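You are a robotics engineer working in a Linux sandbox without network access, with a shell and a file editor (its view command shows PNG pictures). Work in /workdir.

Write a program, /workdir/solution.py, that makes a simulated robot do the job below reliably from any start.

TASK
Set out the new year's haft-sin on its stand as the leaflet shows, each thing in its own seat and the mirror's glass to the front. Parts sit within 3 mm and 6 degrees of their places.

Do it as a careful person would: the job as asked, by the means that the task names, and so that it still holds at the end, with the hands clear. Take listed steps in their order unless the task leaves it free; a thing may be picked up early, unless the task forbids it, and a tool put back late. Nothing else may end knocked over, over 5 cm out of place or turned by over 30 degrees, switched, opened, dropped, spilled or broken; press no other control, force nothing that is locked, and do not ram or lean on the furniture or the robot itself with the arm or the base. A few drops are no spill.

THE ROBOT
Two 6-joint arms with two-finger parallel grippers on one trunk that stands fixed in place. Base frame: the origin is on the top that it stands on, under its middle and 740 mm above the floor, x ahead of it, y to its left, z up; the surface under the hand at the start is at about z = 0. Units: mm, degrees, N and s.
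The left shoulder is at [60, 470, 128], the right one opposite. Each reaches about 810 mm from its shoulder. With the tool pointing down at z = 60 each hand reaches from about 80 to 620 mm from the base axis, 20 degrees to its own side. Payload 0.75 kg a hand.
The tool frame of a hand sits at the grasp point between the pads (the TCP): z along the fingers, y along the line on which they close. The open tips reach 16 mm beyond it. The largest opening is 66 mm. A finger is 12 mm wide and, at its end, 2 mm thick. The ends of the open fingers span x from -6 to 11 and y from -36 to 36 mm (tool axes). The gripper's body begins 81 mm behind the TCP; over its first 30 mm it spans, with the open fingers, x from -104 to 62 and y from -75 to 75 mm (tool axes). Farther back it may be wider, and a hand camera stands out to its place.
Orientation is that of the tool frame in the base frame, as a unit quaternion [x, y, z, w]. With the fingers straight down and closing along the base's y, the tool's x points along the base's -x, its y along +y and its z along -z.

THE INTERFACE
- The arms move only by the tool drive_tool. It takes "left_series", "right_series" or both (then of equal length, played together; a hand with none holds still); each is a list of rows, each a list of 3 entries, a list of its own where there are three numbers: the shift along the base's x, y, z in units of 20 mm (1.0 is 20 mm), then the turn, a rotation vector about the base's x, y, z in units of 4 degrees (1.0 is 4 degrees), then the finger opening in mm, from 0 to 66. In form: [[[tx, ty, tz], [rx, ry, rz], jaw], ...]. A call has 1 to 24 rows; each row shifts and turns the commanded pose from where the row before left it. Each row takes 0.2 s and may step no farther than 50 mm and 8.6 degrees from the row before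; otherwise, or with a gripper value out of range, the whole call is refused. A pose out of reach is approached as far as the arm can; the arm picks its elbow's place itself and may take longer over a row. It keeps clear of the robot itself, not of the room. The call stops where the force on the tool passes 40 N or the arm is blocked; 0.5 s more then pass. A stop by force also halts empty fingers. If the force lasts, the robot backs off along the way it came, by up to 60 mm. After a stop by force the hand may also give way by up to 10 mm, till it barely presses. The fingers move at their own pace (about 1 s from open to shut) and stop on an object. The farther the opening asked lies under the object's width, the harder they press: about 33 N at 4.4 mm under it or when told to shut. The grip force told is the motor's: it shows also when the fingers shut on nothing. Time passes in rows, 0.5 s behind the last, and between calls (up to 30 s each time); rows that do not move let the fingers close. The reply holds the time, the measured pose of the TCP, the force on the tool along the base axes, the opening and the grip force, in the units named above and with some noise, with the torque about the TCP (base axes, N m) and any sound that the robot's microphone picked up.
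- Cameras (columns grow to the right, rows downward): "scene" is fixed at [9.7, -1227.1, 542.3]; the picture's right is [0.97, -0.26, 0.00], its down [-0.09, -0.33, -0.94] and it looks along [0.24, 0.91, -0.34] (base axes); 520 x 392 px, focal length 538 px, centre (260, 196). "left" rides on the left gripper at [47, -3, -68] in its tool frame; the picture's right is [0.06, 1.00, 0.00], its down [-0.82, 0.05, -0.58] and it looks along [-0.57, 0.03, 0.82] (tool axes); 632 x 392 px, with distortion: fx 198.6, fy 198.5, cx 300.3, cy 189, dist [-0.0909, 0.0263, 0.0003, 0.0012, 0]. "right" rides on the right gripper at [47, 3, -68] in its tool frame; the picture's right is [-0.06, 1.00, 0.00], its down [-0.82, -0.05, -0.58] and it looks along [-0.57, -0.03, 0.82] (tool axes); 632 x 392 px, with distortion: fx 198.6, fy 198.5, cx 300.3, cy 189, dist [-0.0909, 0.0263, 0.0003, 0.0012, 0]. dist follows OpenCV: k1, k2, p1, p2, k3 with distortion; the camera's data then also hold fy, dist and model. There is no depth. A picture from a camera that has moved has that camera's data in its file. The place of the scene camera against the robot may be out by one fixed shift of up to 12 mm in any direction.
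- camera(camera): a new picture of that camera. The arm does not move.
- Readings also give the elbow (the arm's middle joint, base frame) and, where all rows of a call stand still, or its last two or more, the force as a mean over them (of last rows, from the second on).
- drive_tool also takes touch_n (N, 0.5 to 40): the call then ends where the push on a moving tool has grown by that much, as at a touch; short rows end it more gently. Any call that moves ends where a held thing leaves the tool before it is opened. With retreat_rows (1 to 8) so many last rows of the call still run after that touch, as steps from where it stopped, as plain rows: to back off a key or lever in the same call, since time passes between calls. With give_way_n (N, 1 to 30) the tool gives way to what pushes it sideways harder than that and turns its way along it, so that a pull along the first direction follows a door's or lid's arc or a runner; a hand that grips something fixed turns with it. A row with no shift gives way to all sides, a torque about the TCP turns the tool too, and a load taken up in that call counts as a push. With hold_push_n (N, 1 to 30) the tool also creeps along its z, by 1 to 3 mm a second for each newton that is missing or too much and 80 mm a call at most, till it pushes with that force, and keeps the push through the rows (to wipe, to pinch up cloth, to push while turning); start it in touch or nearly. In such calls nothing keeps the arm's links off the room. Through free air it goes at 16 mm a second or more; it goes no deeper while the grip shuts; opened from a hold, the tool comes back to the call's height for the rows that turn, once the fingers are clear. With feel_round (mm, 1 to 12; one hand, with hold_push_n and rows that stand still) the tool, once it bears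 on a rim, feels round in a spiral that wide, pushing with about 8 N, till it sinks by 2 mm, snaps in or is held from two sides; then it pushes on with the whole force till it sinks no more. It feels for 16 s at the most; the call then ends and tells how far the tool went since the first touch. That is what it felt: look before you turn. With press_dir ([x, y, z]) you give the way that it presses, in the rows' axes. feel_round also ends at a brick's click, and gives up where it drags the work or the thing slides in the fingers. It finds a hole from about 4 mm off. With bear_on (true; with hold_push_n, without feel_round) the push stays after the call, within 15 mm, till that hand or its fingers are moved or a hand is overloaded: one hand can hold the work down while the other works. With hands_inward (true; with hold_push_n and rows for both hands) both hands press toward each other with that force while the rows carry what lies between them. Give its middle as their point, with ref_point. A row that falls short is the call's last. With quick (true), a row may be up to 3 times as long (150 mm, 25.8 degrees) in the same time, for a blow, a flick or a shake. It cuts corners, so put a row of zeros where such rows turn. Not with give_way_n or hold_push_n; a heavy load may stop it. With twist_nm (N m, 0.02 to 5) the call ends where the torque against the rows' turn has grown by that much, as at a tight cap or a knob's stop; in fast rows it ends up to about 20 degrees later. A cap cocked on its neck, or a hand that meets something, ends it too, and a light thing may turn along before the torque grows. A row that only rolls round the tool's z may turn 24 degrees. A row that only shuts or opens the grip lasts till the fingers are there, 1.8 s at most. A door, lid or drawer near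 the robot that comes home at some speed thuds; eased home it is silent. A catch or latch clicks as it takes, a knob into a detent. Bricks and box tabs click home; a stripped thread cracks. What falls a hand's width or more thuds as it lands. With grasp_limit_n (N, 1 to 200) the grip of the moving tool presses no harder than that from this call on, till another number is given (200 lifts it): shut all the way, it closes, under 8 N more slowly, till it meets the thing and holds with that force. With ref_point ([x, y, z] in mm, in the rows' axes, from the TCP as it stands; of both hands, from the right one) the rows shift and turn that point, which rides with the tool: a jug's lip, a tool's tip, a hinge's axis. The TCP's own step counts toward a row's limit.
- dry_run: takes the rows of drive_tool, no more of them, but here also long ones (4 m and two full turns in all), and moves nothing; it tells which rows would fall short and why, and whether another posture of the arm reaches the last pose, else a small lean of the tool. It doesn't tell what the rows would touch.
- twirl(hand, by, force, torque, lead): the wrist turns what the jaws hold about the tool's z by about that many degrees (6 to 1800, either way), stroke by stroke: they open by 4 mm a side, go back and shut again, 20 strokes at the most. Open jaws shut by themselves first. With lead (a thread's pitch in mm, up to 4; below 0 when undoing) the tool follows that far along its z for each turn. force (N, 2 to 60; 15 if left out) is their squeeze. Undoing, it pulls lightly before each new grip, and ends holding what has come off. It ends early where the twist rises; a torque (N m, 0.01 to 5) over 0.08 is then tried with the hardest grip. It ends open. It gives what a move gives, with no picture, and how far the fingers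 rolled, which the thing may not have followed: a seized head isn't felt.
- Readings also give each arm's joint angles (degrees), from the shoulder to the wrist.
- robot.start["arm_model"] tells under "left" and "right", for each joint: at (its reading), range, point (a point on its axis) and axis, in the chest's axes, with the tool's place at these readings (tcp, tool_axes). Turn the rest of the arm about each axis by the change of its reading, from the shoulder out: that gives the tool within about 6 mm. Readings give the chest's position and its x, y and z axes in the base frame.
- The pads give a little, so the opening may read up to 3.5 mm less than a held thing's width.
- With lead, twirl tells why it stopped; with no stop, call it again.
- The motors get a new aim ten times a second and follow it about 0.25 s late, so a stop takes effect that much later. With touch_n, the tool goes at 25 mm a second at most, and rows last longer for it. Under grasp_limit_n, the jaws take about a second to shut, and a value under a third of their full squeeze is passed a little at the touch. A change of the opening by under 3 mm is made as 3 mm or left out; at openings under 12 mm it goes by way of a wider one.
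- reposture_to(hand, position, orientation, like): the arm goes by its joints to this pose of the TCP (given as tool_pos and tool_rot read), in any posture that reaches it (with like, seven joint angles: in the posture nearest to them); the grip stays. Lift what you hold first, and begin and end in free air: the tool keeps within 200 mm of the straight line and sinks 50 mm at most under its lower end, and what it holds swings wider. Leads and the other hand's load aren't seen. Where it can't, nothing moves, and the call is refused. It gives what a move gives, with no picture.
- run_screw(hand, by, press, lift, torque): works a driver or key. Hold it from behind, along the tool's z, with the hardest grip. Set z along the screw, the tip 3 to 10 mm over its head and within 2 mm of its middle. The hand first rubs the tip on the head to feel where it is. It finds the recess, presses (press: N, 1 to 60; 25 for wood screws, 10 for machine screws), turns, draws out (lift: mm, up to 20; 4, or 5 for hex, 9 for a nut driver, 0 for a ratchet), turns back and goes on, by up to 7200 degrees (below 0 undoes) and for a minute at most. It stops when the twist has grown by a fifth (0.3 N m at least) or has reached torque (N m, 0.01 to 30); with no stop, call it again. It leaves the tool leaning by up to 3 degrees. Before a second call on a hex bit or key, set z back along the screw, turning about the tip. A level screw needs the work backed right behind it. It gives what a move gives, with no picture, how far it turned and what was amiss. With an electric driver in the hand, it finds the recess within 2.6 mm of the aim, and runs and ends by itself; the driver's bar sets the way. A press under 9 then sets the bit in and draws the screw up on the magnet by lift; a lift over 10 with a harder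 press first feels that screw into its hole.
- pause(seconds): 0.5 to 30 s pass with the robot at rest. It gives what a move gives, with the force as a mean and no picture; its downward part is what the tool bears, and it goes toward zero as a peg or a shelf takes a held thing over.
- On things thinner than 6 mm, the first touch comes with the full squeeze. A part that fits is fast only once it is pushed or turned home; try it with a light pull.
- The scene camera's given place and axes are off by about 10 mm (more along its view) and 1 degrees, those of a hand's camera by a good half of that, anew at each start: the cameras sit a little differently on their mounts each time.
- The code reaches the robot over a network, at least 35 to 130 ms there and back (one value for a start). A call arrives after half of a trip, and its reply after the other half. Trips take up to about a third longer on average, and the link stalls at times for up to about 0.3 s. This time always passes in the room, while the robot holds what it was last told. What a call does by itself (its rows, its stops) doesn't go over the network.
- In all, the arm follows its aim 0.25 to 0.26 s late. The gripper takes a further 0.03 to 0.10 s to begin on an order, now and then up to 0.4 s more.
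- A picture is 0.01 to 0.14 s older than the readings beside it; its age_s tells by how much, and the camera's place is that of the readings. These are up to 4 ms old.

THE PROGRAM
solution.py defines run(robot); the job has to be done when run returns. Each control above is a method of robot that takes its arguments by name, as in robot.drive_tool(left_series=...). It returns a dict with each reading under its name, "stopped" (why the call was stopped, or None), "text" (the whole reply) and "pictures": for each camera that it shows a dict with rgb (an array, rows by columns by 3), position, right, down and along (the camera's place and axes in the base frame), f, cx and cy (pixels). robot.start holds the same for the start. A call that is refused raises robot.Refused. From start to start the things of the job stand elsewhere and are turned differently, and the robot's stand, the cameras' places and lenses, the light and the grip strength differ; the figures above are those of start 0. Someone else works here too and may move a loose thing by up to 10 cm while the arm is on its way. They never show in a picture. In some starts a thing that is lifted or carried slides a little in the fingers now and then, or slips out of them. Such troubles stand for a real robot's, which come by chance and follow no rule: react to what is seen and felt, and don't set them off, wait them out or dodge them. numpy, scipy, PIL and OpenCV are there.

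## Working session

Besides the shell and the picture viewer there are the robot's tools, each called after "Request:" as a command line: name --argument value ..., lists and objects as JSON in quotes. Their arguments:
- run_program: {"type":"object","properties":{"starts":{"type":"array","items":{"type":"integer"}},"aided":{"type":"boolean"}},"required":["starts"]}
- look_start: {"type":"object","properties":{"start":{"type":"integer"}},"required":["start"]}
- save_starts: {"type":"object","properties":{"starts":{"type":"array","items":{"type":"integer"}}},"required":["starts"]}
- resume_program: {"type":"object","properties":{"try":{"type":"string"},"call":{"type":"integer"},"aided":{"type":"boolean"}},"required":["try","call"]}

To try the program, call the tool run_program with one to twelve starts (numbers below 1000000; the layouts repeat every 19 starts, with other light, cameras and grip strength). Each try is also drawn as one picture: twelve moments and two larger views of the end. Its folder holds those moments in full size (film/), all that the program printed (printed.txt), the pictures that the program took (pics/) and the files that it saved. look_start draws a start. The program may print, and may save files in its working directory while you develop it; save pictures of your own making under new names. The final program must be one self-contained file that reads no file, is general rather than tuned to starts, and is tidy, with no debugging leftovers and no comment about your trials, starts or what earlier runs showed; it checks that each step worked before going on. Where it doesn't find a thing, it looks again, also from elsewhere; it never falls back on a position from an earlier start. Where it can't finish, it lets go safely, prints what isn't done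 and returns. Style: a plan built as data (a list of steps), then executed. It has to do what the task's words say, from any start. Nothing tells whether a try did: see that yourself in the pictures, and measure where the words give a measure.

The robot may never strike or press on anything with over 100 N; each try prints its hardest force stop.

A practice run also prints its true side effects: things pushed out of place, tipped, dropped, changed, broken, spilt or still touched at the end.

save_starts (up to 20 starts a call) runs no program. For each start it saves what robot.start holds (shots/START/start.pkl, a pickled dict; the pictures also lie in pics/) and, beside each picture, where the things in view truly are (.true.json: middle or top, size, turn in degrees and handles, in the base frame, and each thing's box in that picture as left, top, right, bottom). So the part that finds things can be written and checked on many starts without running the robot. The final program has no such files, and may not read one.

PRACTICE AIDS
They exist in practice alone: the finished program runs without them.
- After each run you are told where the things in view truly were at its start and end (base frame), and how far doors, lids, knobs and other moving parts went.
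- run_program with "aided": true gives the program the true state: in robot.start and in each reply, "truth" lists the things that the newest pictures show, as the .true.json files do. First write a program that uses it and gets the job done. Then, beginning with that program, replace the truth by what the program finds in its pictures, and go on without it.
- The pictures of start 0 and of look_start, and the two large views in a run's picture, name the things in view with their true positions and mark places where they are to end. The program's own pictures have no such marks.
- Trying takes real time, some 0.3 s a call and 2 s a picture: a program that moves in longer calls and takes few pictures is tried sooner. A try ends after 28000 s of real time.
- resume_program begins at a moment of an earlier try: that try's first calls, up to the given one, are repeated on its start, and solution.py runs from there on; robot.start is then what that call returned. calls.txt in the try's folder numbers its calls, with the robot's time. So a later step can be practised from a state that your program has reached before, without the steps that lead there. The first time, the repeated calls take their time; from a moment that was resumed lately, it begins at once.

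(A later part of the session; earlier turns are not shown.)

```bash
cd /workdir; cat src/e_see.py src/f_plan.py
```

```text
# --------------------------------------------------------------- calibration

@dataclass
class Sighting:
    """The stand or the fingers as a view showed them, and how far to trust that."""
    view: View
    seen: np.ndarray
    weight: np.ndarray

    @classmethod
    def of(cls, view, camera, fit, slack):
        doubt = 6 * inverse(fit.information + 1e-4 * np.eye(6)) + np.diag(np.square(np.repeat(slack, 3)))
        return cls(view, inverse(camera) @ fit.pose, np.linalg.cholesky(inverse(doubt)).T)


def sight_fingers(arm, view, span):
    """Finds the fingertips in a view, within a span of where the arm's camera expects them."""
    eye, shape, pose = arm.eye(), finger_shape(view.jaw, FINGERTIP), np.eye(4)
    close = copy.copy(view)
    close.pose = eye
    looks = [(close, view.inside)]
    for reach, spacing, blur in ((span, 2, 2.5), (3, 1, 1)):
        steps = lattice([reach] * 3 + [0] * 3, spacing)
        pose = ranked(looks, shape, pose, nudged(pose, steps), blur)[0]
    fit = fit_edges(looks, shape, pose, [5, 5, 5, 1, 1, 2], (4, 3, 2, 2))
    note('  fingers',arm.side,fit.hits,fit.share,offset(fit.pose,np.eye(4))) #D
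    return Sighting.of(view, eye, fit, (0.8, 0.8)) if fit.share > 0.7 else None


def sight_stand(view, guess, span, things=()):
    """Finds the stand in a view whose direction may be out by some degrees."""
    looks, pose = [(view, view.unhidden((t.kind.shape, t.pose) for t in things))], guess
    for spans, spacings, blur in (([0, 0, 0, span, span, span], 1.2, 3),
                                  ([0, 0, 2 * span, 1.8, 1.8, 1.8], [1, 1, 4, 0.6, 0.6, 0.6], 1.5)):
        steps = nudged(view.pose, lattice(spans, spacings)) @ inverse(view.pose)
        pose = ranked(looks, STAND, pose, steps @ pose, blur)[0]
    fit = fit_edges(looks, STAND, pose, [15, 15, 15, 4, 4, 4], (6, 5, 4, 3, 3, 2, 2))
    note('  stand',fit.hits,fit.share,offset(fit.pose,guess)) #D
    return Sighting.of(view, view.pose, fit, (0.4, 0.08)) if fit.share > 0.6 and fit.hits > 120 else None


def level_pose(x, y, yaw):
    return frame((x, y, 0), turn(Z, yaw))


def yaw_of(pose):
    return np.degrees(np.arctan2(pose[..., 1, 0] - pose[..., 0, 1], pose[..., 0, 0] + pose[..., 1, 1]))


def calibrate(arms, stand, of_stand, of_fingers):
    """Fits the arms' flaws and the stand's pose to the sightings; returns that pose."""
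    def errors(values):
        pose, found = level_pose(*values[:3]), [values[2:3] / 5]
        for arm, flaws in zip(arms, values[3:].reshape(len(arms), -1)):
            found.append(flaws / FLAW_SPREAD)
            eye = arm.eye(flaws)
            for sightings, origin in ((of_stand[arm], pose), (of_fingers[arm], np.eye(4))):
                if sightings:
                    joints = np.array([s.view.joints for s in sightings])
                    tools = arm.tool_at(joints, flaws) if origin is pose else np.eye(4)
                    misses = offset(tools @ eye @ [s.seen for s in sightings], origin)
                    found.append(([s.weight for s in sightings] @ misses[..., None]).ravel())
        return np.concatenate(found)

    values = np.r_[stand[:2, 3], yaw_of(stand), np.ravel([arm.flaws for arm in arms])]
    for loss in ("soft_l1", "cauchy"):
        values = least_squares(errors, values, loss=loss, f_scale=2.5, max_nfev=20).x
    note('calibrated',values[:3],np.percentile(abs(errors(values)),[50,90,100]),'\n',values[3:].reshape(2,-1)) #D
    for arm, flaws in zip(arms, values[3:].reshape(len(arms), -1)):
        arm.flaws = flaws
    return level_pose(*values[:3])


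# ------------------------------------------------------------ finding things

STAND_SIGNS = [("wood", np.vstack([rectangle(-95, 95, -155, 155, 30)[::5], spots((60, 30))])),
               ("not wood", rectangle(-135, 135, -195, 195, 25)[::5])]


def resemblance(looks, signs, poses):
    """How well the pictures show the signs' colours for a thing at each pose, from 0 to 1."""
    score = np.ones(len(poses))
    for colour, points in signs:
        world, hits, seen = carry(poses, points), 0, 0.1 * len(points)
        for view, free in looks:
            pixels, rays = view.project(world), world - view.pose[:3, 3]
            weight = lookup(free, pixels) * (rays[..., 2] ** 2 / (rays ** 2).sum(-1)) ** 2
            alike = np.max([view.like(name, pixels) for name in colour.removeprefix("not ").split(" or ")], 0)
            hits += (alike * weight).sum(1)
            seen += weight.sum(1)
        score *= 1 - hits / seen if colour.startswith("not ") else np.sqrt(hits / seen)
    return score


def grid(xs, ys, spacing):
    x, y = np.meshgrid(np.arange(*xs, spacing), np.arange(*ys, spacing))
    return np.c_[x.ravel(), y.ravel(), np.zeros(x.size)]


def rough_stand(views):
    """The stand's pose as one arm's views show it by its colour, or None."""
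    looks = [(view, view.unhidden()) for view in views]
    places = grid((200, 500), (-250, 250), 12)
    poses = frame(places[:, None], turn(Z, np.arange(-16, 17, 4))).reshape(-1, 4, 4)
    score = resemblance(looks, STAND_SIGNS, poses)
    note('rough stand',score.max(),offset(poses[score.argmax()],np.eye(4))) #D
    return poses[score.argmax()] if score.max() > 0.3 else None


def measure(looks, kind, guess, spread, search, hidden=(-np.inf,), held=False):
    """Fits a thing's outline, starting from the best few poses up to `search` from the guess."""
    shape, pivot, fits = sunk(kind.shape if held else kind.shaded or kind.shape, *hidden), Z * kind.hold, []
    spacing = np.repeat([1.7, np.degrees(4 / max(kind.height, kind.radius))], 3)
    for spun in guess @ frame(rotation=turn(Z, kind.spins)):
        poses = ranked(looks, shape, spun, nudged(spun, lattice(search, spacing), pivot), 1.4)
        for _ in range(max(4 // len(kind.spins), 1)):
            if len(poses):
                fits.append(fit_edges(looks, shape, poses[0], spread, (3, 2, 2), spun, pivot))
                poses = poses[length(offset(poses, poses[0], pivot) / spacing, axis=1) > 1.9]
    return max(fits, key=lambda fit: fit.merit)


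def clearest(looks, point, count):
    return sorted(looks, key=lambda look: -clearness(*look, point))[:count]


def hunt(looks, kind, places):
    """The pose of a round thing that stands or lies on one of these places, or None."""
    (colours, _), = body = kind.body
    core = np.max([resemblance(looks, [(colours, ring(0.4 * kind.radius, z, count=4))], frame(places))
                   for z in (kind.radius, kind.height / 2)], 0)
    places = places[np.argsort(-core)[:min((core > 0.4).sum(), 250)]]
    if not len(places):
        return None
    poses = np.array([shifted(rest, places) for rest in kind.rests()])
    scores = np.array([resemblance(looks, body, each) for each in poses])
    poses, scores = poses[np.arange(len(poses)), scores.argmax(1)], scores.max(1)
    looks, guesses = clearest(looks, carry(poses[scores.argmax()], Z * kind.height / 2), 2), []
    for pose in poses[(scores > 0.8 * scores.max()) | (poses[:, 2, 2] > 0.99)]:
        near = nudged(pose, lattice([8, 8, 3, 0, 0, 0], [2, 2, 3, 1, 1, 1]))
        edges = edge_scores(looks, kind.shape, pose, near, 1.6)
        guesses.append((edges.max(), near[edges.argmax()]))
    guesses = [pose for _, pose in sorted(guesses, key=lambda guess: -guess[0])]
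    standing = measure(looks, kind, max(guesses, key=lambda pose: pose[2, 2]), [6, 6, 3, 1, 1, 4], [3, 3, 3, 0, 0, 0])
    lying = [measure(looks, kind, pose, [6, 6, 3, 6, 6, 6], [1.5, 1.5, 0, 0, 0, 0]) for pose in guesses[:8]]
    fit = surest(standing, max(lying, key=lambda fit: fit.merit))
    colours = resemblance(looks, body, fit.pose[None])[0]
    note('  hunt',kind.name,len(guesses),fit.share,fit.hits,colours,scores.max(),'%.0f'%standing.merit,['%.0f:%.0f'%(f.merit,angle_between(f.pose[:3,2],fit.pose[:3,2])) for f in lying],carry(fit.pose,Z*kind.height/2),fit.pose[:3,2],truth(kind,fit.pose)) #D
    return fit.pose if fit.hits > 20 and fit.share > 0.5 and colours > 0.35 else None


def candidates(looks, kind, places):
    """(merit, thing) for the likeliest of these places for a kind of thing."""
    colour, points = kind.signs[0]
    middle = [(0, 0, np.mean(points, 0)[2])]
    poses = frame(places[resemblance(looks, [(colour, middle)], frame(places)) > 0.35])
    score = resemblance(looks, kind.signs, poses)
    for _ in range(kind.count + 2):
        if not (score > 0.15).any():
            return
        best = poses[score.argmax()]
        fit = measure(clearest(looks, carry(best, middle[0]), 3), kind, best, [8, 8, 3, 1, 1, 8], [8, 8, 3, 0, 0, 0])
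        colours = resemblance(looks, kind.signs, fit.pose[None])[0]
        note('    cand',kind.name,fit.pose[:3,3],score.max(),colours,fit.share,fit.hits) #D
        yield max(score.max(), colours) * fit.share, Thing(kind, fit.pose)
        score[length(poses[:, :3, 3] - best[:3, 3], axis=1) < 30] = 0


def clearness(view, free, point):
    """How well a view shows the surroundings of a point."""
    around = point + ring(25, 0, count=8)
    ray = point - view.pose[:3, 3]
    return lookup(free, view.project(around)).mean() ** 2 * -ray[2] / length(ray) ** 2


def apart(a, b):
    """Whether two things can both be where they were seen."""
    room = sum(thing.kind.radius if thing.kind.round else 8 for thing in (a, b))
    return length(a.place[:2] - b.place[:2]) > 0.7 * room


def find_things(looks, wanted, places, others):
    """The things of the wanted kinds (named once for each) that the pictures show."""
    found = [each for kind in dict.fromkeys(wanted) for each in candidates(looks, kind, places)]
    wanted, things = list(wanted), []
    for merit, thing in sorted(found, key=lambda each: -each[0]):
        if merit > 0.15 and thing.kind in wanted and all(apart(thing, t) for t in [*things, *others]):
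            wanted.remove(thing.kind)
            things.append(thing)
            note('  found',thing.kind.name,thing.place,merit) #D
    return things


# ------------------------------------------------------------- keeping clear

PINCH = np.array([3.9, 0, 12])  # the point of the tool between the fingertips
REACH = 585                     # how far from its shoulder a wrist is taken
CRUISE = 105                    # an empty hand stays this high, over whatever may have been moved
HAND_BALLS = np.array([(x, y, -82, 16) for x in (-11, 11) for y in range(-60, 61, 20)]
                      + [(52, 0, -76, 13), (35, 0, -92, 17), (-80, 0, -116, 29), (-45, 0, -108, 24)]
                      + [(0, 0, z, 34) for z in (-115, -145, -175, -200)], float)


def slab(pose, half_x, half_y, top, radius=0.0, bottom=-1000.0, at=(0, 0)):
    """An obstacle: an upright block with rounded corners; with no sides left, a post."""
    return (*carry(pose, (*at, 0))[:2], np.radians(yaw_of(pose)), half_x, half_y, radius, bottom, top)


def post(place, radius, top, bottom=-1000.0):
    return slab(frame(place), 0, 0, top, radius, bottom)


def slabs_of(thing):
    kind, pose = thing.kind, thing.pose
    if not kind.round:
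        return [slab(pose, 7, half, pose[2, 3] + top) for half, top in ((50, 122), (38, 140), (18, 151))]
    if not thing.toppled:
        return [post(thing.middle, kind.radius, pose[2, 3] + kind.height)]
    middles = carry(pose, np.outer(np.linspace(0.15, 0.85, 5) * kind.height, Z))
    return [post(middle, kind.radius, thing.heights.max()) for middle in middles]


def load_balls(kind):
    if not kind.round:
        return np.array([(0, y, z, 6) for z, half in zip(range(6, 150, 12), [20, 20] + [44] * 7 + [38, 30, 15])
                         for y in np.linspace(-half, half, 9)])
    return np.array([(*point, 0) for z in np.linspace(0, kind.height, 5) for point in ring(kind.radius, z, count=12)])


def body_balls(arm, joints, jaw, loaded=True):
    """Middles and radii of balls that fill an arm, its hand and its load."""
    cuts = np.array([FINGERTIP[0], FINGERTIP[1], (-45, -24, 26, 5, 30), (-68, -26, 26, 6, 38)])
    along = [np.interp(np.arange(-66, 16, 9), cuts[::-1, 0], column[::-1]) for column in cuts.T]
    fingers = [(x, side * (jaw / 2 + y), z, 0) for z, x0, x1, y0, y1 in zip(*along) for side in (1, -1)
               for x, y in ((x0, y0), (x1, y0), (x0, y1), (x1, y1), ((x0 + x1) / 2, y1))]
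    balls = np.vstack([fingers, HAND_BALLS])
    if arm.load and loaded:
        load = load_balls(arm.load.kind)
        balls = np.vstack([balls, np.c_[carry(arm.grip, load[:, :3]), load[:, 3]]])
    tools = arm.tool_at(joints)
    wrist, elbow = carry(tools, -HAND * Z), arm.linkage.elbow(joints)
    forearm = np.stack([wrist + part * (elbow - wrist) for part in np.linspace(0.12, 1, 8)], -2)
    return (np.concatenate([carry(tools, balls[:, :3]), forearm], -2), np.r_[balls[:, 3], [38] * 8])


def gaps(middles, radii, obstacles):
    """For each obstacle, how near each set of balls comes to it."""
    found = []
    for x, y, yaw, half_x, half_y, radius, bottom, top in obstacles:
        dx, dy, z = middles[..., 0] - x, middles[..., 1] - y, middles[..., 2]
        beside = np.hypot((abs(dx * np.cos(yaw) + dy * np.sin(yaw)) - half_x).clip(0),
                          (abs(dy * np.cos(yaw) - dx * np.sin(yaw)) - half_y).clip(0)) - radius
        above = np.maximum(z - top, bottom - z)
        gap = np.hypot(beside.clip(0), above.clip(0)) + np.maximum(beside, above).clip(None, 0)
        found.append((gap - radii).min(1))
    return np.array(found)


def clearance(middles, radii, obstacles):
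    return gaps(middles, radii, obstacles).min(0)


def allowed(joints):
    return ((joints > JOINT_LOW) & (joints < JOINT_HIGH)).all(-1)


def strain(arm, poses):
    """How awkward tool poses are for an arm; infinite where it can't take them."""
    joints = arm.joints_for(poses)
    stretch = length(carry(poses, -HAND * Z) - arm.linkage.shoulder, axis=-1)
    cost = (((stretch - 510) / 35).clip(0) ** 2 + (joints[..., 3] / 45) ** 2 + (joints[..., 5] / 110) ** 2
            + ((45 - joints[..., 4]) / 15).clip(0) ** 2 + ((joints[..., 2] - 150) / 15).clip(0) ** 2)
    return np.where(allowed(joints), cost, np.inf)


def swing(arm, start, end, parts):
    """Poses between two, with the wrist going round the shoulder and the hand's slope kept."""
    def split(pose):
        wrist = carry(pose, -HAND * Z) - arm.linkage.shoulder
        bearing = np.degrees(np.arctan2(wrist[1], wrist[0]))
        heading = np.degrees(np.arctan2(-pose[0, 1], pose[1, 1]))
        values = [bearing, length(wrist[:2]), wrist[2], (heading - bearing + 180) % 360 - 180]
        return np.array(values), turn(Z, -heading) @ pose[:3, :3]

    (a, slope_a), (b, slope_b) = split(start), split(end)
    bearing, out, up, heading = (a + np.outer(parts, b - a)).T
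    rotation = turn(Z, bearing + heading) @ from_rotvec(np.outer(parts, to_rotvec(slope_b @ slope_a.T))) @ slope_a
    wrist = arm.linkage.shoulder + turn(Z, bearing)[..., 0] * out[:, None] + np.outer(up, Z)
    return frame(wrist + HAND * rotation[..., 2], rotation)


def extent(arm, start, end):
    """The length of a swing, with a degree counted as 4 mm."""
    poses = swing(arm, start, end, np.linspace(0, 1, 5))
    return length(offset(poses[1:], poses[:-1]) * np.repeat([1, 4], 3), axis=1).sum()


def raised(arm, pose, level):
    """The pose lifted to a level, and drawn toward the shoulder if that is out of reach."""
    pose = shifted(pose, Z * max(level - pose[2, 3], 0))
    wrist = carry(pose, -HAND * Z) - arm.linkage.shoulder
    out = length(wrist[:2])
    excess = max(out - np.sqrt(max(REACH ** 2 - wrist[2] ** 2, 0)), 0)
    return shifted(pose, -excess * wrist * [1, 1, 0] / out)


def routes(arm, start, goal):
    """Ways from start to goal as lists of poses: up and over first, then round about."""
    levels = np.arange(max(min(start[2, 3], goal[2, 3]), 0 if arm.load else CRUISE), 340, 22)
    ends = [(raised(arm, start, level), raised(arm, goal, level)) for level in levels]
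    for out, back in ends:
        yield [start, out, back, goal]
    for detour in (50, 100, 160):
        for (out, back), part in itertools.product(ends[::2], (0.5, 0.8, 0.2)):
            for aside in ring(detour, 0, count=8):
                yield [start, out, shifted(swing(arm, out, back, [part])[0], aside), back, goal]


def plan_route(arm, goal, obstacles, jaw, room=16):
    """The first route that leaves room all the way (less only near its ends), else the roomiest."""
    ends = np.array([arm.tool, goal])
    at_ends = clearance(*body_balls(arm, arm.joints_for(ends), jaw), obstacles)
    best, best_spare = None, -np.inf
    for route in routes(arm, *ends):
        poses = np.vstack([swing(arm, a, b, np.linspace(0, 1, int(extent(arm, a, b) / 10) + 2)[1:])
                           for a, b in zip(route, route[1:])])
        away = length(poses[:, None, :2, 3] - ends[:, :2, 3], axis=2)
        joints = arm.joints_for(poses)
        if not allowed(joints[length(poses[:, :3, 3] - ends[0, :3, 3], axis=1) > 30]).all():
            continue
        wanted = np.minimum((at_ends - 1 + 0.2 * away).min(1), room)
        spare = (clearance(*body_balls(arm, joints, jaw), obstacles) - wanted).min()
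        if spare > best_spare:
            best, best_spare = route, spare
        if spare >= 0:
            break
    note('  route',arm.side,best_spare,at_ends,*[p[:3,3].round() for p in best or []]) #D
    if best_spare < -0.6 * room:
        raise NoWay(f"the {arm.side} arm has no clear way")
    return best


def follow(arm, route, pace):
    """Drives a route at about `pace` mm to a row, easing in and out of each leg."""
    path = []
    for a, b in zip(route, route[1:]):
        size = extent(arm, a, b)
        if size > 1:
            rows = int(size / pace + np.sqrt(size) / 4) + 2
            parts = np.r_[np.linspace(0, 1, rows + 1)[1:], 1]
            path.extend(arm.joints_for(swing(arm, a, b, (parts + (1 - np.cos(np.pi * parts)) / 2) / 2)))
    if path:
        arm.steer(path[:-1])


def viewpoints(arm, target, distances, obstacles, ahead=9, room=22):
    """Clear tool poses whose camera has a point `ahead` degrees off the fingers' way, with their strain."""
    toward = target - arm.linkage.shoulder
    bearing = np.degrees(np.arctan2(toward[1], toward[0]))
    heading, lean, distance = np.array(list(itertools.product(range(-75, 76, 15), range(-10, 41, 10), distances))).T
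    rotation = pointing(bearing + heading, lean)
    camera = target - pointing(bearing + heading, lean + ahead)[..., 2] * distance[:, None]
    poses = frame(camera - rotation @ arm.mount[:3, 3], rotation)
    cost = strain(arm, poses)
    good = (cost < 6) & (clearance(*body_balls(arm, arm.joints_for(poses), OPEN), obstacles) > room)
    return poses[good], cost[good]


def varied(arm, poses, cost, count):
    """Some of the poses: the easiest, and then those that differ most from the ones chosen."""
    chosen, joints = list(np.argsort(cost)[:1]), arm.joints_for(poses) * [3, 2, 1, 1.5, 1.5, 0.5]
    while 0 < len(chosen) < min(count, len(poses)):
        unlike = length(joints[:, None] - joints[chosen], axis=2).min(1)
        chosen.append(np.argmax(unlike / (1 + 0.1 * cost)))
    return poses[chosen]
```

```bash
cd /workdir; cat src/g_work.py
```

```text
# ------------------------------------------------------------- the workplace

# Where the left hand looks the table over from: x, y, heading and lean; the right one mirrors it.
SURVEY = [(330, 400, 0, -5), (200, 330, -20, -20), (170, 200, -30, -15), (260, 130, 0, -10),
          (360, 110, -10, 5), (430, 150, 10, 10), (440, 330, -20, 8), (420, 470, 10, 5),
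          (300, 480, 30, -5)]
OTHER_TOURS = [(20, 45), (-35, -30)]  # the shifts of that round when it has to be made again
TABLE = ((20, 570), (-640, 640))
# What stays behind where some things stood: half depth, half width, top and corner radius.
HOLDERS = {CANDLE: (0, 0, 23, 14), MIRROR: (17, 37, 23), RED_EGG: (0, 0, 12, 18), BLUE_EGG: (0, 0, 12, 18)}


class Workplace:
    """The two arms, and what they have seen of the table."""

    def __init__(self, robot):
        self.arms = [Arm(robot, side) for side in ("left", "right")]
        self.stand, self.things, self.holders, self.surveyed = level_pose(336, 0, 0), [], [], False
        Rec.job=self #D

    def other(self, arm):
        return self.arms[arm is self.arms[0]]

    def nearest(self, place):
        """The arms, the one on the side of a place first."""
        return sorted(self.arms, key=lambda arm: length(arm.linkage.shoulder - place))

    def fixtures(self, floor):
        """The stand, the furniture and the robot's own trunk, as obstacles; the table comes first."""
        stand = self.stand
        found = [slab(stand, 2000, 2000, floor if self.surveyed else 175),
                 slab(stand, 108, 168, BOARD_TOP), slab(stand, 32, 168, STEP_TOP, at=(76, 0)),
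                 post((-10, 0, 0), 60, 50), post((-10, 0, 0), 45, 1000)]
        found += [slab(stand, 0, 0, 40, 20, at=(0, side * CUP_Y)) for side in (1, -1)]
        found += [slab(np.eye(4), 200, 2000, top, at=(200 + x, 0)) for x, top in ((583, 90), (610, 170), (655, 500))]
        for each in self.arms:
            found += [post(each.linkage.shoulder, 100, 25), post(each.linkage.shoulder, 72, 165)]
        return found + self.holders

    def clutter(self, *without, floor=TRAY_TOP):
        """The fixtures and all things but some, as obstacles."""
        return self.fixtures(floor) + [s for thing in self.things if thing not in without for s in slabs_of(thing)]

    def obstacles(self, arm):
        """All that an arm has to keep clear of, the other arm included."""
        other = self.other(arm)
        middles, radii = body_balls(other, other.joints, other.jaw)
        return self.clutter(arm.load) + [
            post(middle, radius + 8, middle[2] + radius + 8, middle[2] - radius - 8)
            for number, (middle, radius) in enumerate(zip(middles, radii)) if radius > 0 or number % 9 == 0]

    def travel(self, arm, goal):
        arm.anchor()
        route = plan_route(arm, goal, self.obstacles(arm), max(arm.opening, arm.jaw))
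        follow(arm, route, 22 if arm.load else 32)

    def aside(self, arm):
        return frame((280, 450 * np.sign(arm.linkage.shoulder[1]), 260), pointing(0, 0))

    def park(self, arm):
        if length(arm.tool[:3, 3] - self.aside(arm)[:3, 3]) > 40:
            self.travel(arm, self.aside(arm))

    def tour(self, arm, shift=(0, 0)):
        """Pictures of an arm's half of the table."""
        side, views, arm.jaw = np.sign(arm.linkage.shoulder[1]), [], OPEN
        self.park(self.other(arm))
        for x, y, heading, lean in SURVEY:
            self.travel(arm, frame((x + shift[0], side * (y + shift[1]), 255), pointing(side * heading, lean)))
            views.append(arm.look())
        return views

    def visit(self, place, distances, count):
        """Brings one hand after the other to some viewpoints on a place, and yields it at each."""
        for arm in self.nearest(place):
            self.park(self.other(arm))
            arm.jaw = OPEN
            for pose in varied(arm, *viewpoints(arm, place, distances, self.obstacles(arm)), count):
                with suppress(NoWay):
                    self.travel(arm, pose)
                    yield arm

    def study_stand(self, arm):
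        """Pictures of an arm's half of the table and of the stand, and the stand's rough pose."""
        views = []
        for shift in [(0, 0)] + OTHER_TOURS:
            views += self.tour(arm, shift)
            if (stand := rough_stand(views)) is not None:
                break
        else:
            raise Trouble("the stand isn't to be seen")
        poses = varied(arm, *viewpoints(arm, carry(stand, BOARD_TOP * Z), (250, 300), self.obstacles(arm)), 8)
        for pose, jaw in zip(sorted(poses, key=lambda p: arm.joints_for(p)[5]), itertools.cycle((45, 25, OPEN))):
            arm.jaw = jaw
            self.travel(arm, pose)
            views.append(arm.look())
        arm.jaw = OPEN
        return views, stand

    def survey(self):
        """Calibrates both arms on the stand, and finds the things."""
        for arm in self.arms:
            arm.reposture(self.aside(arm))
        views, guesses = {}, {}
        of_stand, of_fingers = {arm: [] for arm in self.arms}, {arm: [] for arm in self.arms}
        for arm in self.arms:
            views[arm], guesses[arm] = self.study_stand(arm)
        self.stand = guesses[self.arms[0]]
        for finger_span, stand_span in ((12, 9), (0, 2)):
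            for arm in self.arms:
                of_fingers[arm] = [s for view in views[arm][-6:] if (s := sight_fingers(arm, view, finger_span))]
            calibrate(self.arms, self.stand, of_stand, of_fingers)
            for arm in self.arms:
                located = [arm.locate(view) for view in views[arm]]
                guess = self.stand if of_stand[arm] else guesses[arm]
                near = [view for view in located if clearness(view, view.unhidden(), guess[:3, 3]) > 0]
                of_stand[arm] = [s for view in near if (s := sight_stand(view, guess, stand_span))]
            self.stand = calibrate(self.arms, self.stand, of_stand, of_fingers)
        note('sightings',[(len(of_stand[a]),len(of_fingers[a])) for a in self.arms]) #D
        if not all(len(of_stand[arm]) > 2 and of_fingers[arm] for arm in self.arms):
            raise Trouble("the arms can't be calibrated")
        self.take_stock([arm.locate(view) for arm in self.arms for view in views[arm]])
        self.search_table()
        self.holders = [slab(t.pose, *HOLDERS[t.kind]) for t in self.things if t.kind in HOLDERS]
        self.surveyed = True

    def floor(self, xs, ys):
        """Places on the table, the tray and the stand."""
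        places = grid(xs, ys, 4)
        on_step = carry(inverse(self.stand), places)[:, 0] > 44
        places[:, 2] = np.where(self.on_stand(places), np.where(on_step, STEP_TOP, BOARD_TOP), TRAY_TOP / 2)
        return places

    def on_stand(self, places):
        return (abs(carry(inverse(self.stand), places)[..., :2]) < (112, 172)).all(-1)

    def missing(self):
        """The kinds of things that aren't known, once for each thing."""
        return [kind for kind in KINDS for _ in range(kind.count - sum(t.kind is kind for t in self.things))]

    def take_stock(self, views):
        """Takes up the missing things that these views show."""
        places = self.floor(*TABLE)
        looks = [(view, view.unhidden()) for view in views]
        self.things += find_things(looks, self.missing(), places[~self.on_stand(places)], self.things)

    def search_table(self):
        """Looks the table over again, from other places, while something is missing."""
        for shift in OTHER_TOURS:
            if self.missing():
                views = [view for arm in self.arms for view in self.tour(arm, shift)]
                self.take_stock(views)
                for kind in self.missing():
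                    thing = Thing(kind, self.stand)
                    self.things += [thing] * self.spot(thing, views, 700)

    def spot(self, thing, views, span=150):
        """Seeks a thing round where it was, however it lies; tells whether the views show it."""
        others = [t for t in self.things if t is not thing]
        looks = [(view, view.unhidden((t.kind.shape, t.pose) for t in others)) for view in views]
        places = self.floor(*[np.clip((at - span, at + span), *ends) for at, ends in zip(thing.middle, TABLE)])
        if thing.kind.round:
            pose = hunt(looks, thing.kind, places)
        else:
            pose = next((found.pose for found in find_things(looks, [thing.kind], places, others)), None)
        thing.pose = thing.pose if pose is None else pose
        return pose is not None

    def find_again(self, thing):
        """Looks for a thing from one place after another; it counts as missing till it is seen."""
        self.things.remove(thing)
        for arm in self.visit(thing.middle * (1, 1, 0), (200, 250), 3):
            if self.spot(thing, [arm.look()]):
                self.things.append(thing)
                return
```

```bash
cd /workdir; cat src/h_hand.py
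```

```text
# ------------------------------------------------------------------ handling

class Moved(Trouble):
    """A thing isn't where the hand went to take it."""


@dataclass
class Seat:
    """Where a thing is to stand."""
    pose: np.ndarray
    depth: float = 0    # how far its foot is then under a rim
    snug: bool = False  # whether that rim fits the foot closely
    base: Thing = None  # the thing that it stands in

    @property
    def hidden(self):
        """Up to what height the seat hides a thing, and through how wide a mouth that part shows."""
        return self.depth + 2, 23 if self.base and not self.snug else 0


LEANS = np.arange(-20, 56, 5)
TOPPLED_LEANS = np.r_[-140:-20:10, 30:141:10]
SPINS = frame(rotation=turn(Z, np.arange(0, 360, 10)))


def grips(thing):
    """The ways to hold a thing, as its poses in the tool's axes, and what each costs."""
    kind, leans = thing.kind, TOPPLED_LEANS if thing.toppled else LEANS
    heading, lean = np.array(list(itertools.product([0] if kind.round else [90, -90], leans))).T
    tools = frame(Z * kind.hold, pointing(heading, lean)) @ frame(-PINCH)
    return inverse(tools), (lean / 18) ** 2 * (not thing.toppled)


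def drop_for(grip, seat):
    """How far above its seat a thing is let go, so that the fingertips stay over the rim."""
    z, x0, x1, _, _ = FINGERTIP[0]
    tips = carry(inverse(grip), [(x0, 0, z), (x1, 0, z)])
    return (seat.depth + 1.5 - tips[..., 2].min(-1)).clip(0)


def upright(pose, pivot=ORIGIN):
    return nudged(pose, np.r_[ORIGIN, to_rotvec(righting(pose[:3, 2]))], pivot)


def settled(thing):
    """A thing's pose, upright unless it was seen to lean clearly."""
    leaning = angle_between(thing.pose[:3, 2], Z) > 5
    return thing.pose if leaning else upright(thing.pose, Z * thing.kind.hold)


def turned_like(seat, pose, kind):
    """The seat's pose for a thing, with a round one keeping the way that it is turned."""
    if not kind.round:
        return seat
    return frame(seat[:3, 3], righting(pose[:3, 2], seat[:3, 2]) @ pose[:3, :3])


def hover(thing):
    """How far above its grip the open hand is clear of a thing."""
    return thing.heights.max() - carry(thing.pose, Z * thing.kind.hold)[2] + 32


def stances(arm, kind, pose, grip, obstacles):
    """For each grip, the best tool pose that holds a thing at a pose, and what it costs."""
    tools = pose[..., None, :, :] @ (SPINS if kind.round else SPINS[:1]) @ inverse(grip)[:, None]
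    cost = np.maximum(strain(arm, tools), strain(arm, shifted(tools, Z * 45)) - 2)
    near = cost < 25
    if near.any():
        balls = body_balls(arm, arm.joints_for(tools[near]), min(kind.width + 12, OPEN), loaded=False)
        gap = gaps(*balls, obstacles)
        cost[near] += np.where(gap.min(0) > 1, (((14 - gap) / 5).clip(0) ** 2).sum(0), np.inf)
    cost[~near] = np.inf
    return tools[np.arange(len(grip)), cost.argmin(1)], cost.min(1)


class Handler(Workplace):
    """Picks things up and puts them down, going by the hands' cameras."""

    def __init__(self, robot):
        super().__init__(robot)
        self.lost = []

    def stances_at(self, arm, thing, seat, grip):
        poses = shifted(seat.pose, np.outer(drop_for(grip, seat), Z))
        floor = min(TRAY_TOP, Thing(thing.kind, seat.pose).heights.min() - 1.5)
        return stances(arm, thing.kind, poses, grip, self.clutter(thing, seat.base, floor=floor))

    def stance(self, arm, thing, seat, grip):
        tools, cost = self.stances_at(arm, thing, seat, grip[None])
        note('  stance',cost,arm.joints_for(tools[0])) #D
        if np.isinf(cost[0]):
            raise NoWay(f"the {arm.side} hand has no room for the {thing.kind.name}")
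        return tools[0]

    def unhidden(self, view, thing=None):
        """A look at a thing, or at the stand: the view, and its pixels that nothing nearer covers."""
        eye = view.pose[:3, 3]
        distance = length(thing.middle - eye) if thing else np.inf
        bodies = [(t.kind.shape, t.pose) for t in self.things if length(t.middle - eye) < distance]
        bodies += [(finger_shape(arm.opening, part), arm.tool) for arm in self.arms for part in FINGER_PARTS
                   if length(arm.tool - view.tool) > 50]
        return view, view.unhidden(bodies)

    def look_by_stand(self, arm):
        """Takes a picture, and corrects the arm's pose by where it shows the stand."""
        arm.correction = np.eye(4)
        view = arm.look()
        fit = fit_edges([self.unhidden(view)], STAND, self.stand, [3, 3, 3, 0.5, 0.5, 0.5], (5, 4, 3, 2, 2))
        note('  drift',fit.share,fit.hits,offset(fit.pose,self.stand)) #D
        if fit.share > 0.5:
            arm.correction = self.stand @ inverse(fit.pose)
        return arm.locate(view)

    def watch(self, view, thing, search, edge_on=False):
        """Measures a loose thing anew; it is a Trouble if it isn't there."""
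        kind, looks = thing.kind, [self.unhidden(view, thing)]
        if thing.toppled and search > 5:
            self.spot(thing, [view], 25)
        tilt = 4 if thing.toppled else 0.3
        if edge_on:
            fit = measure(looks, kind, settled(thing), [8, 0.05, 0.05, 0.01, 0.3, 4], [search, 0, 0, 0, 0, 0])
        else:
            fit = measure(looks, kind, settled(thing), [8, 8, 2, tilt, tilt, 4], [search, search, 3, 0, 0, 0])
            fit = surest(fit, measure(looks, kind, fit.pose, [4] * 6, [1.5, 1.5, 0, 5, 5, 0]))
        colours = resemblance(looks, kind.body if thing.toppled else kind.signs, fit.pose[None])[0]
        note('  watch',kind.name,fit.share,fit.hits,colours,offset(fit.pose,thing.pose,Z*kind.hold),fit.pose[:3,3],truth(kind,fit.pose)) #D
        if fit.hits < 20 or fit.share < (0.4 if colours > 0.3 else 0.55 if edge_on else 0.65):
            if not self.spot(thing, [view], 100):
                self.lost.append(thing)
            raise Moved(f"the {kind.name} isn't where it was")
        thing.pose = fit.pose

    def watch_neighbours(self, view, thing):
        """Finds the things round one that have been moved since they were seen."""
        for other in self.things:
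            if other is not thing and length(other.place - thing.place) < 160 and not self.on_stand(other.place):
                look = self.unhidden(view, other)
                if clearness(*look, other.middle) > 0.002 and resemblance([look], other.kind.signs, other.pose[None]) < 0.1:
                    note('  neighbour',other.kind.name,other.place,truth(other.kind,other.pose)) #D
                    self.spot(other, [view])

    def watch_load(self, arm, views, hidden=(-np.inf,)):
        """Measures how a thing lies in the hand, where it may have slid; a flat one takes a second camera."""
        thing, kind, tool = arm.load, arm.load.kind, arm.tool
        thing.pose = tool @ arm.grip
        if not kind.round and len(views) == 1:
            return
        looks = [(copy.copy(view), self.unhidden(view, thing)[1]) for view in views]
        for view, _ in looks:
            view.pose = inverse(tool) @ view.pose
        fit = measure(looks, kind, arm.first_grip, [1.5, 0.7, 1.5, 0.6, 0.8, 0.6], [3, 0, 3, 0, 0, 0], hidden, True)
        slid = measure(looks, kind, arm.grip, [6, 1, 6, 4, 8, 2], [8, 0, 8, 5, 12, 0], hidden, True)
        note('  load',fit.share,fit.hits,'%.0f/%.0f'%(fit.merit,slid.merit),offset(surest(fit,slid).pose,arm.grip,Z*kind.hold),carry(surest(fit,slid).pose,Z*kind.hold),truth(kind,tool@fit.pose)) #D
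        if surest(fit, slid) is slid:
            fit, arm.first_grip = slid, slid.pose
        if fit.share > 0.3:
            arm.grip, thing.pose = fit.pose, tool @ fit.pose
        elif hidden[0] < 0:
            raise Trouble(f"the {kind.name} can't be made out in the {arm.side} hand")

    def face(self, arm, target):
        """Brings an empty hand to where it sees a point from the front; tells whether it got there."""
        arm.jaw = OPEN
        poses, cost = viewpoints(arm, target, (160, 190, 220, 260), self.obstacles(arm), ahead=26, room=28)
        sight = target - carry(poses, arm.mount[:3, 3])
        distance = length(sight, axis=1)
        cost += 12 * length(sight / distance[:, None] - (0.8, 0, -0.6), axis=1) + distance / 40
        for pose in poses[np.argsort(cost)[:3]]:
            with suppress(NoWay):
                self.travel(arm, pose)
                return True
        return False

    def pick(self, arm, thing, grip):
        kind = thing.kind
        self.park(self.other(arm))
        arm.correction = np.eye(4)
        if not kind.round and self.face(arm, thing.middle):
            self.watch(arm.look(), thing, 10)
        arm.jaw = min(kind.width + 22, OPEN)
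        tool = self.stance(arm, thing, Seat(settled(thing)), grip)
        self.travel(arm, shifted(tool, Z * hover(thing)))
        for rise, search in ((hover(thing) - 18, 10), (0, 3)):
            view = arm.look()
            self.watch(view, thing, search, edge_on=not kind.round)
            if rise:
                self.watch_neighbours(view, thing)
                self.stance(arm, thing, Seat(settled(thing)), grip)
            tool = turned_like(settled(thing), tool @ grip, kind) @ inverse(grip)
            if length(offset(tool, arm.tool)[3:]) > 16:
                raise Moved(f"the {kind.name} lies otherwise than it seemed")
            for _ in range(3):
                arm.glide(shifted(tool, Z * rise))
                miss = offset(shifted(tool, Z * rise), arm.tool, PINCH)
                note('  glide',miss) #D
                if length(miss[:2]) < 1.6 and abs(miss[2]) < 1.8 + rise / 6:
                    break
        if thing.home is None or kind.stands and not self.on_stand(thing.place):
            thing.home = settled(thing)
        arm.set_jaw(0, grasp_limit_n=kind.squeeze)
        note('  shut',arm.opening,Rec.last[arm.side+'_finger_force']) #D
        if not -6 < arm.opening - kind.width < 4:
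            raise Trouble(f"the {kind.name} wasn't gripped")
        arm.load, arm.grip = thing, inverse(arm.tool) @ thing.pose
        arm.grip[1, 3] -= carry(arm.grip, Z * kind.hold)[1]
        arm.first_grip = arm.grip
        arm.glide(shifted(arm.tool, Z * 38), pace=6)
        self.watch_load(arm, [arm.look()])

    def sight(self, arm, watchers, seat, hidden=(-np.inf,)):
        """Measures the load and its seat in the same pictures; returns the pose that the load is to have."""
        by_stand = self.on_stand(seat.pose[:3, 3])
        views = [self.look_by_stand(each) if by_stand else each.look() for each in watchers]
        self.watch_load(arm, views, hidden)
        goal, base = seat.pose, seat.base
        if base:
            looks = [self.unhidden(view, base) for view in views]
            fit = measure(looks, base.kind, base.pose, [1, 1, 0.3, 0.2, 0.2, 1], [0] * 6, [SEAT_DEPTH])
            note('  base',fit.share,fit.hits,offset(fit.pose,base.pose)) #D
            goal = upright(fit.pose @ inverse(base.pose) @ goal)
        return turned_like(goal, arm.load.pose, arm.load.kind)

    def aim(self, arm, watchers, seat):
        """Brings the load's foot just above its seat; returns the height that it is to come down to."""
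        for rounds in range(3):
            goal = shifted(self.sight(arm, watchers, seat), Z * drop_for(arm.grip, seat))
            entry, foot = shifted(goal, Z * (seat.depth - 2) * seat.snug), arm.grip[:3, 3]
            miss = entry[:2, 3] - arm.landing(arm.joints, foot, entry[2, 3])
            note('  aim',miss,'up',arm.load.place[2]-entry[2,3],'tilt',angle_between(arm.load.pose[:3,2],goal[:3,2]),'drop',drop_for(arm.grip,seat)) #D
            if rounds and length(miss) < 0.5 + 0.2 * rounds:
                break
            arm.line_up(entry @ inverse(arm.grip), foot, 9, 0.5)
        return goal[2, 3]

    def press_home(self, arm, watchers, seat, bottom):
        """Lowers the load till it is stopped; tells whether it is then down in its seat."""
        foot, drop, rim = arm.grip[:3, 3], drop_for(arm.grip, seat), bottom + seat.depth
        caught = seat.snug and arm.lower(foot, rim - 6.5) > rim - 3
        if not caught:
            height = arm.lower(foot, bottom if drop else bottom - 3)
            if height > bottom + 1.2:
                height = arm.lower(foot, bottom if drop else height - 5)
            caught = seat.snug and height > bottom + 3.5
        if caught:
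            note('  caught',arm.load.place[2]-bottom) #D
            arm.feel_round()
        height = arm.load.place[2]
        miss = carry(inverse(self.sight(arm, watchers, seat, seat.hidden)), arm.load.place) - Z * drop
        note('  down',height-bottom,'seen',miss,'tilt',angle_between(arm.load.pose[:3,2],Z)) #D
        return miss[2] < 3.5 and (seat.snug or length(miss[:2]) < 2)

    def put(self, arm, seat):
        """Sets the load into a seat and lets go; returns the arms whose cameras are on it."""
        thing, kind = arm.load, arm.load.kind
        above = seat.depth + 24 - drop_for(arm.grip, seat)
        self.travel(arm, shifted(self.stance(arm, thing, seat, arm.grip), Z * above))
        watchers = [arm]
        if not kind.round and self.face(self.other(arm), seat.pose[:3, 3] + Z * 60):
            watchers.append(self.other(arm))
        for _ in range(4):
            bottom = self.aim(arm, watchers, seat)
            if self.press_home(arm, watchers, seat, bottom):
                break
            arm.glide(shifted(arm.tool, Z * (bottom + seat.depth * seat.snug + 12 - thing.place[2])), free=False)
            arm.anchor()
        else:
            raise Trouble(f"the {kind.name} doesn't go into its seat")
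        self.let_go(arm)
        thing.pose = turned_like(seat.pose, thing.pose, kind)
        return watchers

    def let_go(self, arm):
        """Takes the pressure off, opens the fingers and lifts the hand clear."""
        thing, arm.load = arm.load, None
        arm.steer(arm.joints, still=1)
        arm.set_jaw(thing.kind.width + 10)
        arm.glide(shifted(arm.tool, Z * hover(thing)))

    def sits(self, views, thing, seat):
        """Whether these views show a thing in its seat."""
        kind, looks = thing.kind, [self.unhidden(view, thing) for view in views]
        guess = turned_like(seat.pose, thing.pose, kind)
        fit = measure(looks, kind, guess, [1, 1, 0.7, 0.7, 0.7, 3], [1.5, 1.5, 0, 0, 0, 0], seat.hidden)
        free = measure(looks, kind, guess, [5, 5, 5, 8, 8, 3], [3, 3, 5, 5, 5, 0], seat.hidden)
        note('  check',fit.share,fit.hits,'%.0f/%.0f'%(fit.merit,free.merit),offset(fit.pose,guess,Z*kind.height/2),offset(free.pose,guess,Z*kind.height/2),truth(kind,fit.pose)) #D
        fit = surest(fit, free)
        miss = offset(fit.pose, turned_like(seat.pose, fit.pose, kind), Z * kind.height / 2)
        if fit.share < 0.4 or fit.hits < 12:
            return False
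        thing.pose = fit.pose
        return length(miss[:2]) < 2.4 and abs(miss[2]) < 3.2 and length(miss[3:]) < 4.5

    def check(self, watchers, thing, seat):
        """Whether a thing sits in its seat; in doubt, it is looked at from other places too."""
        views = [self.look_by_stand(arm) for arm in watchers]
        if views and self.sits(views, thing, seat):
            return True
        for arm in itertools.islice(self.visit(seat.pose[:3, 3] + Z * thing.kind.height / 2, (130, 160, 200), 2), 2):
            views.append(self.look_by_stand(arm))
            if self.sits(views, thing, seat):
                return True
        return False
```

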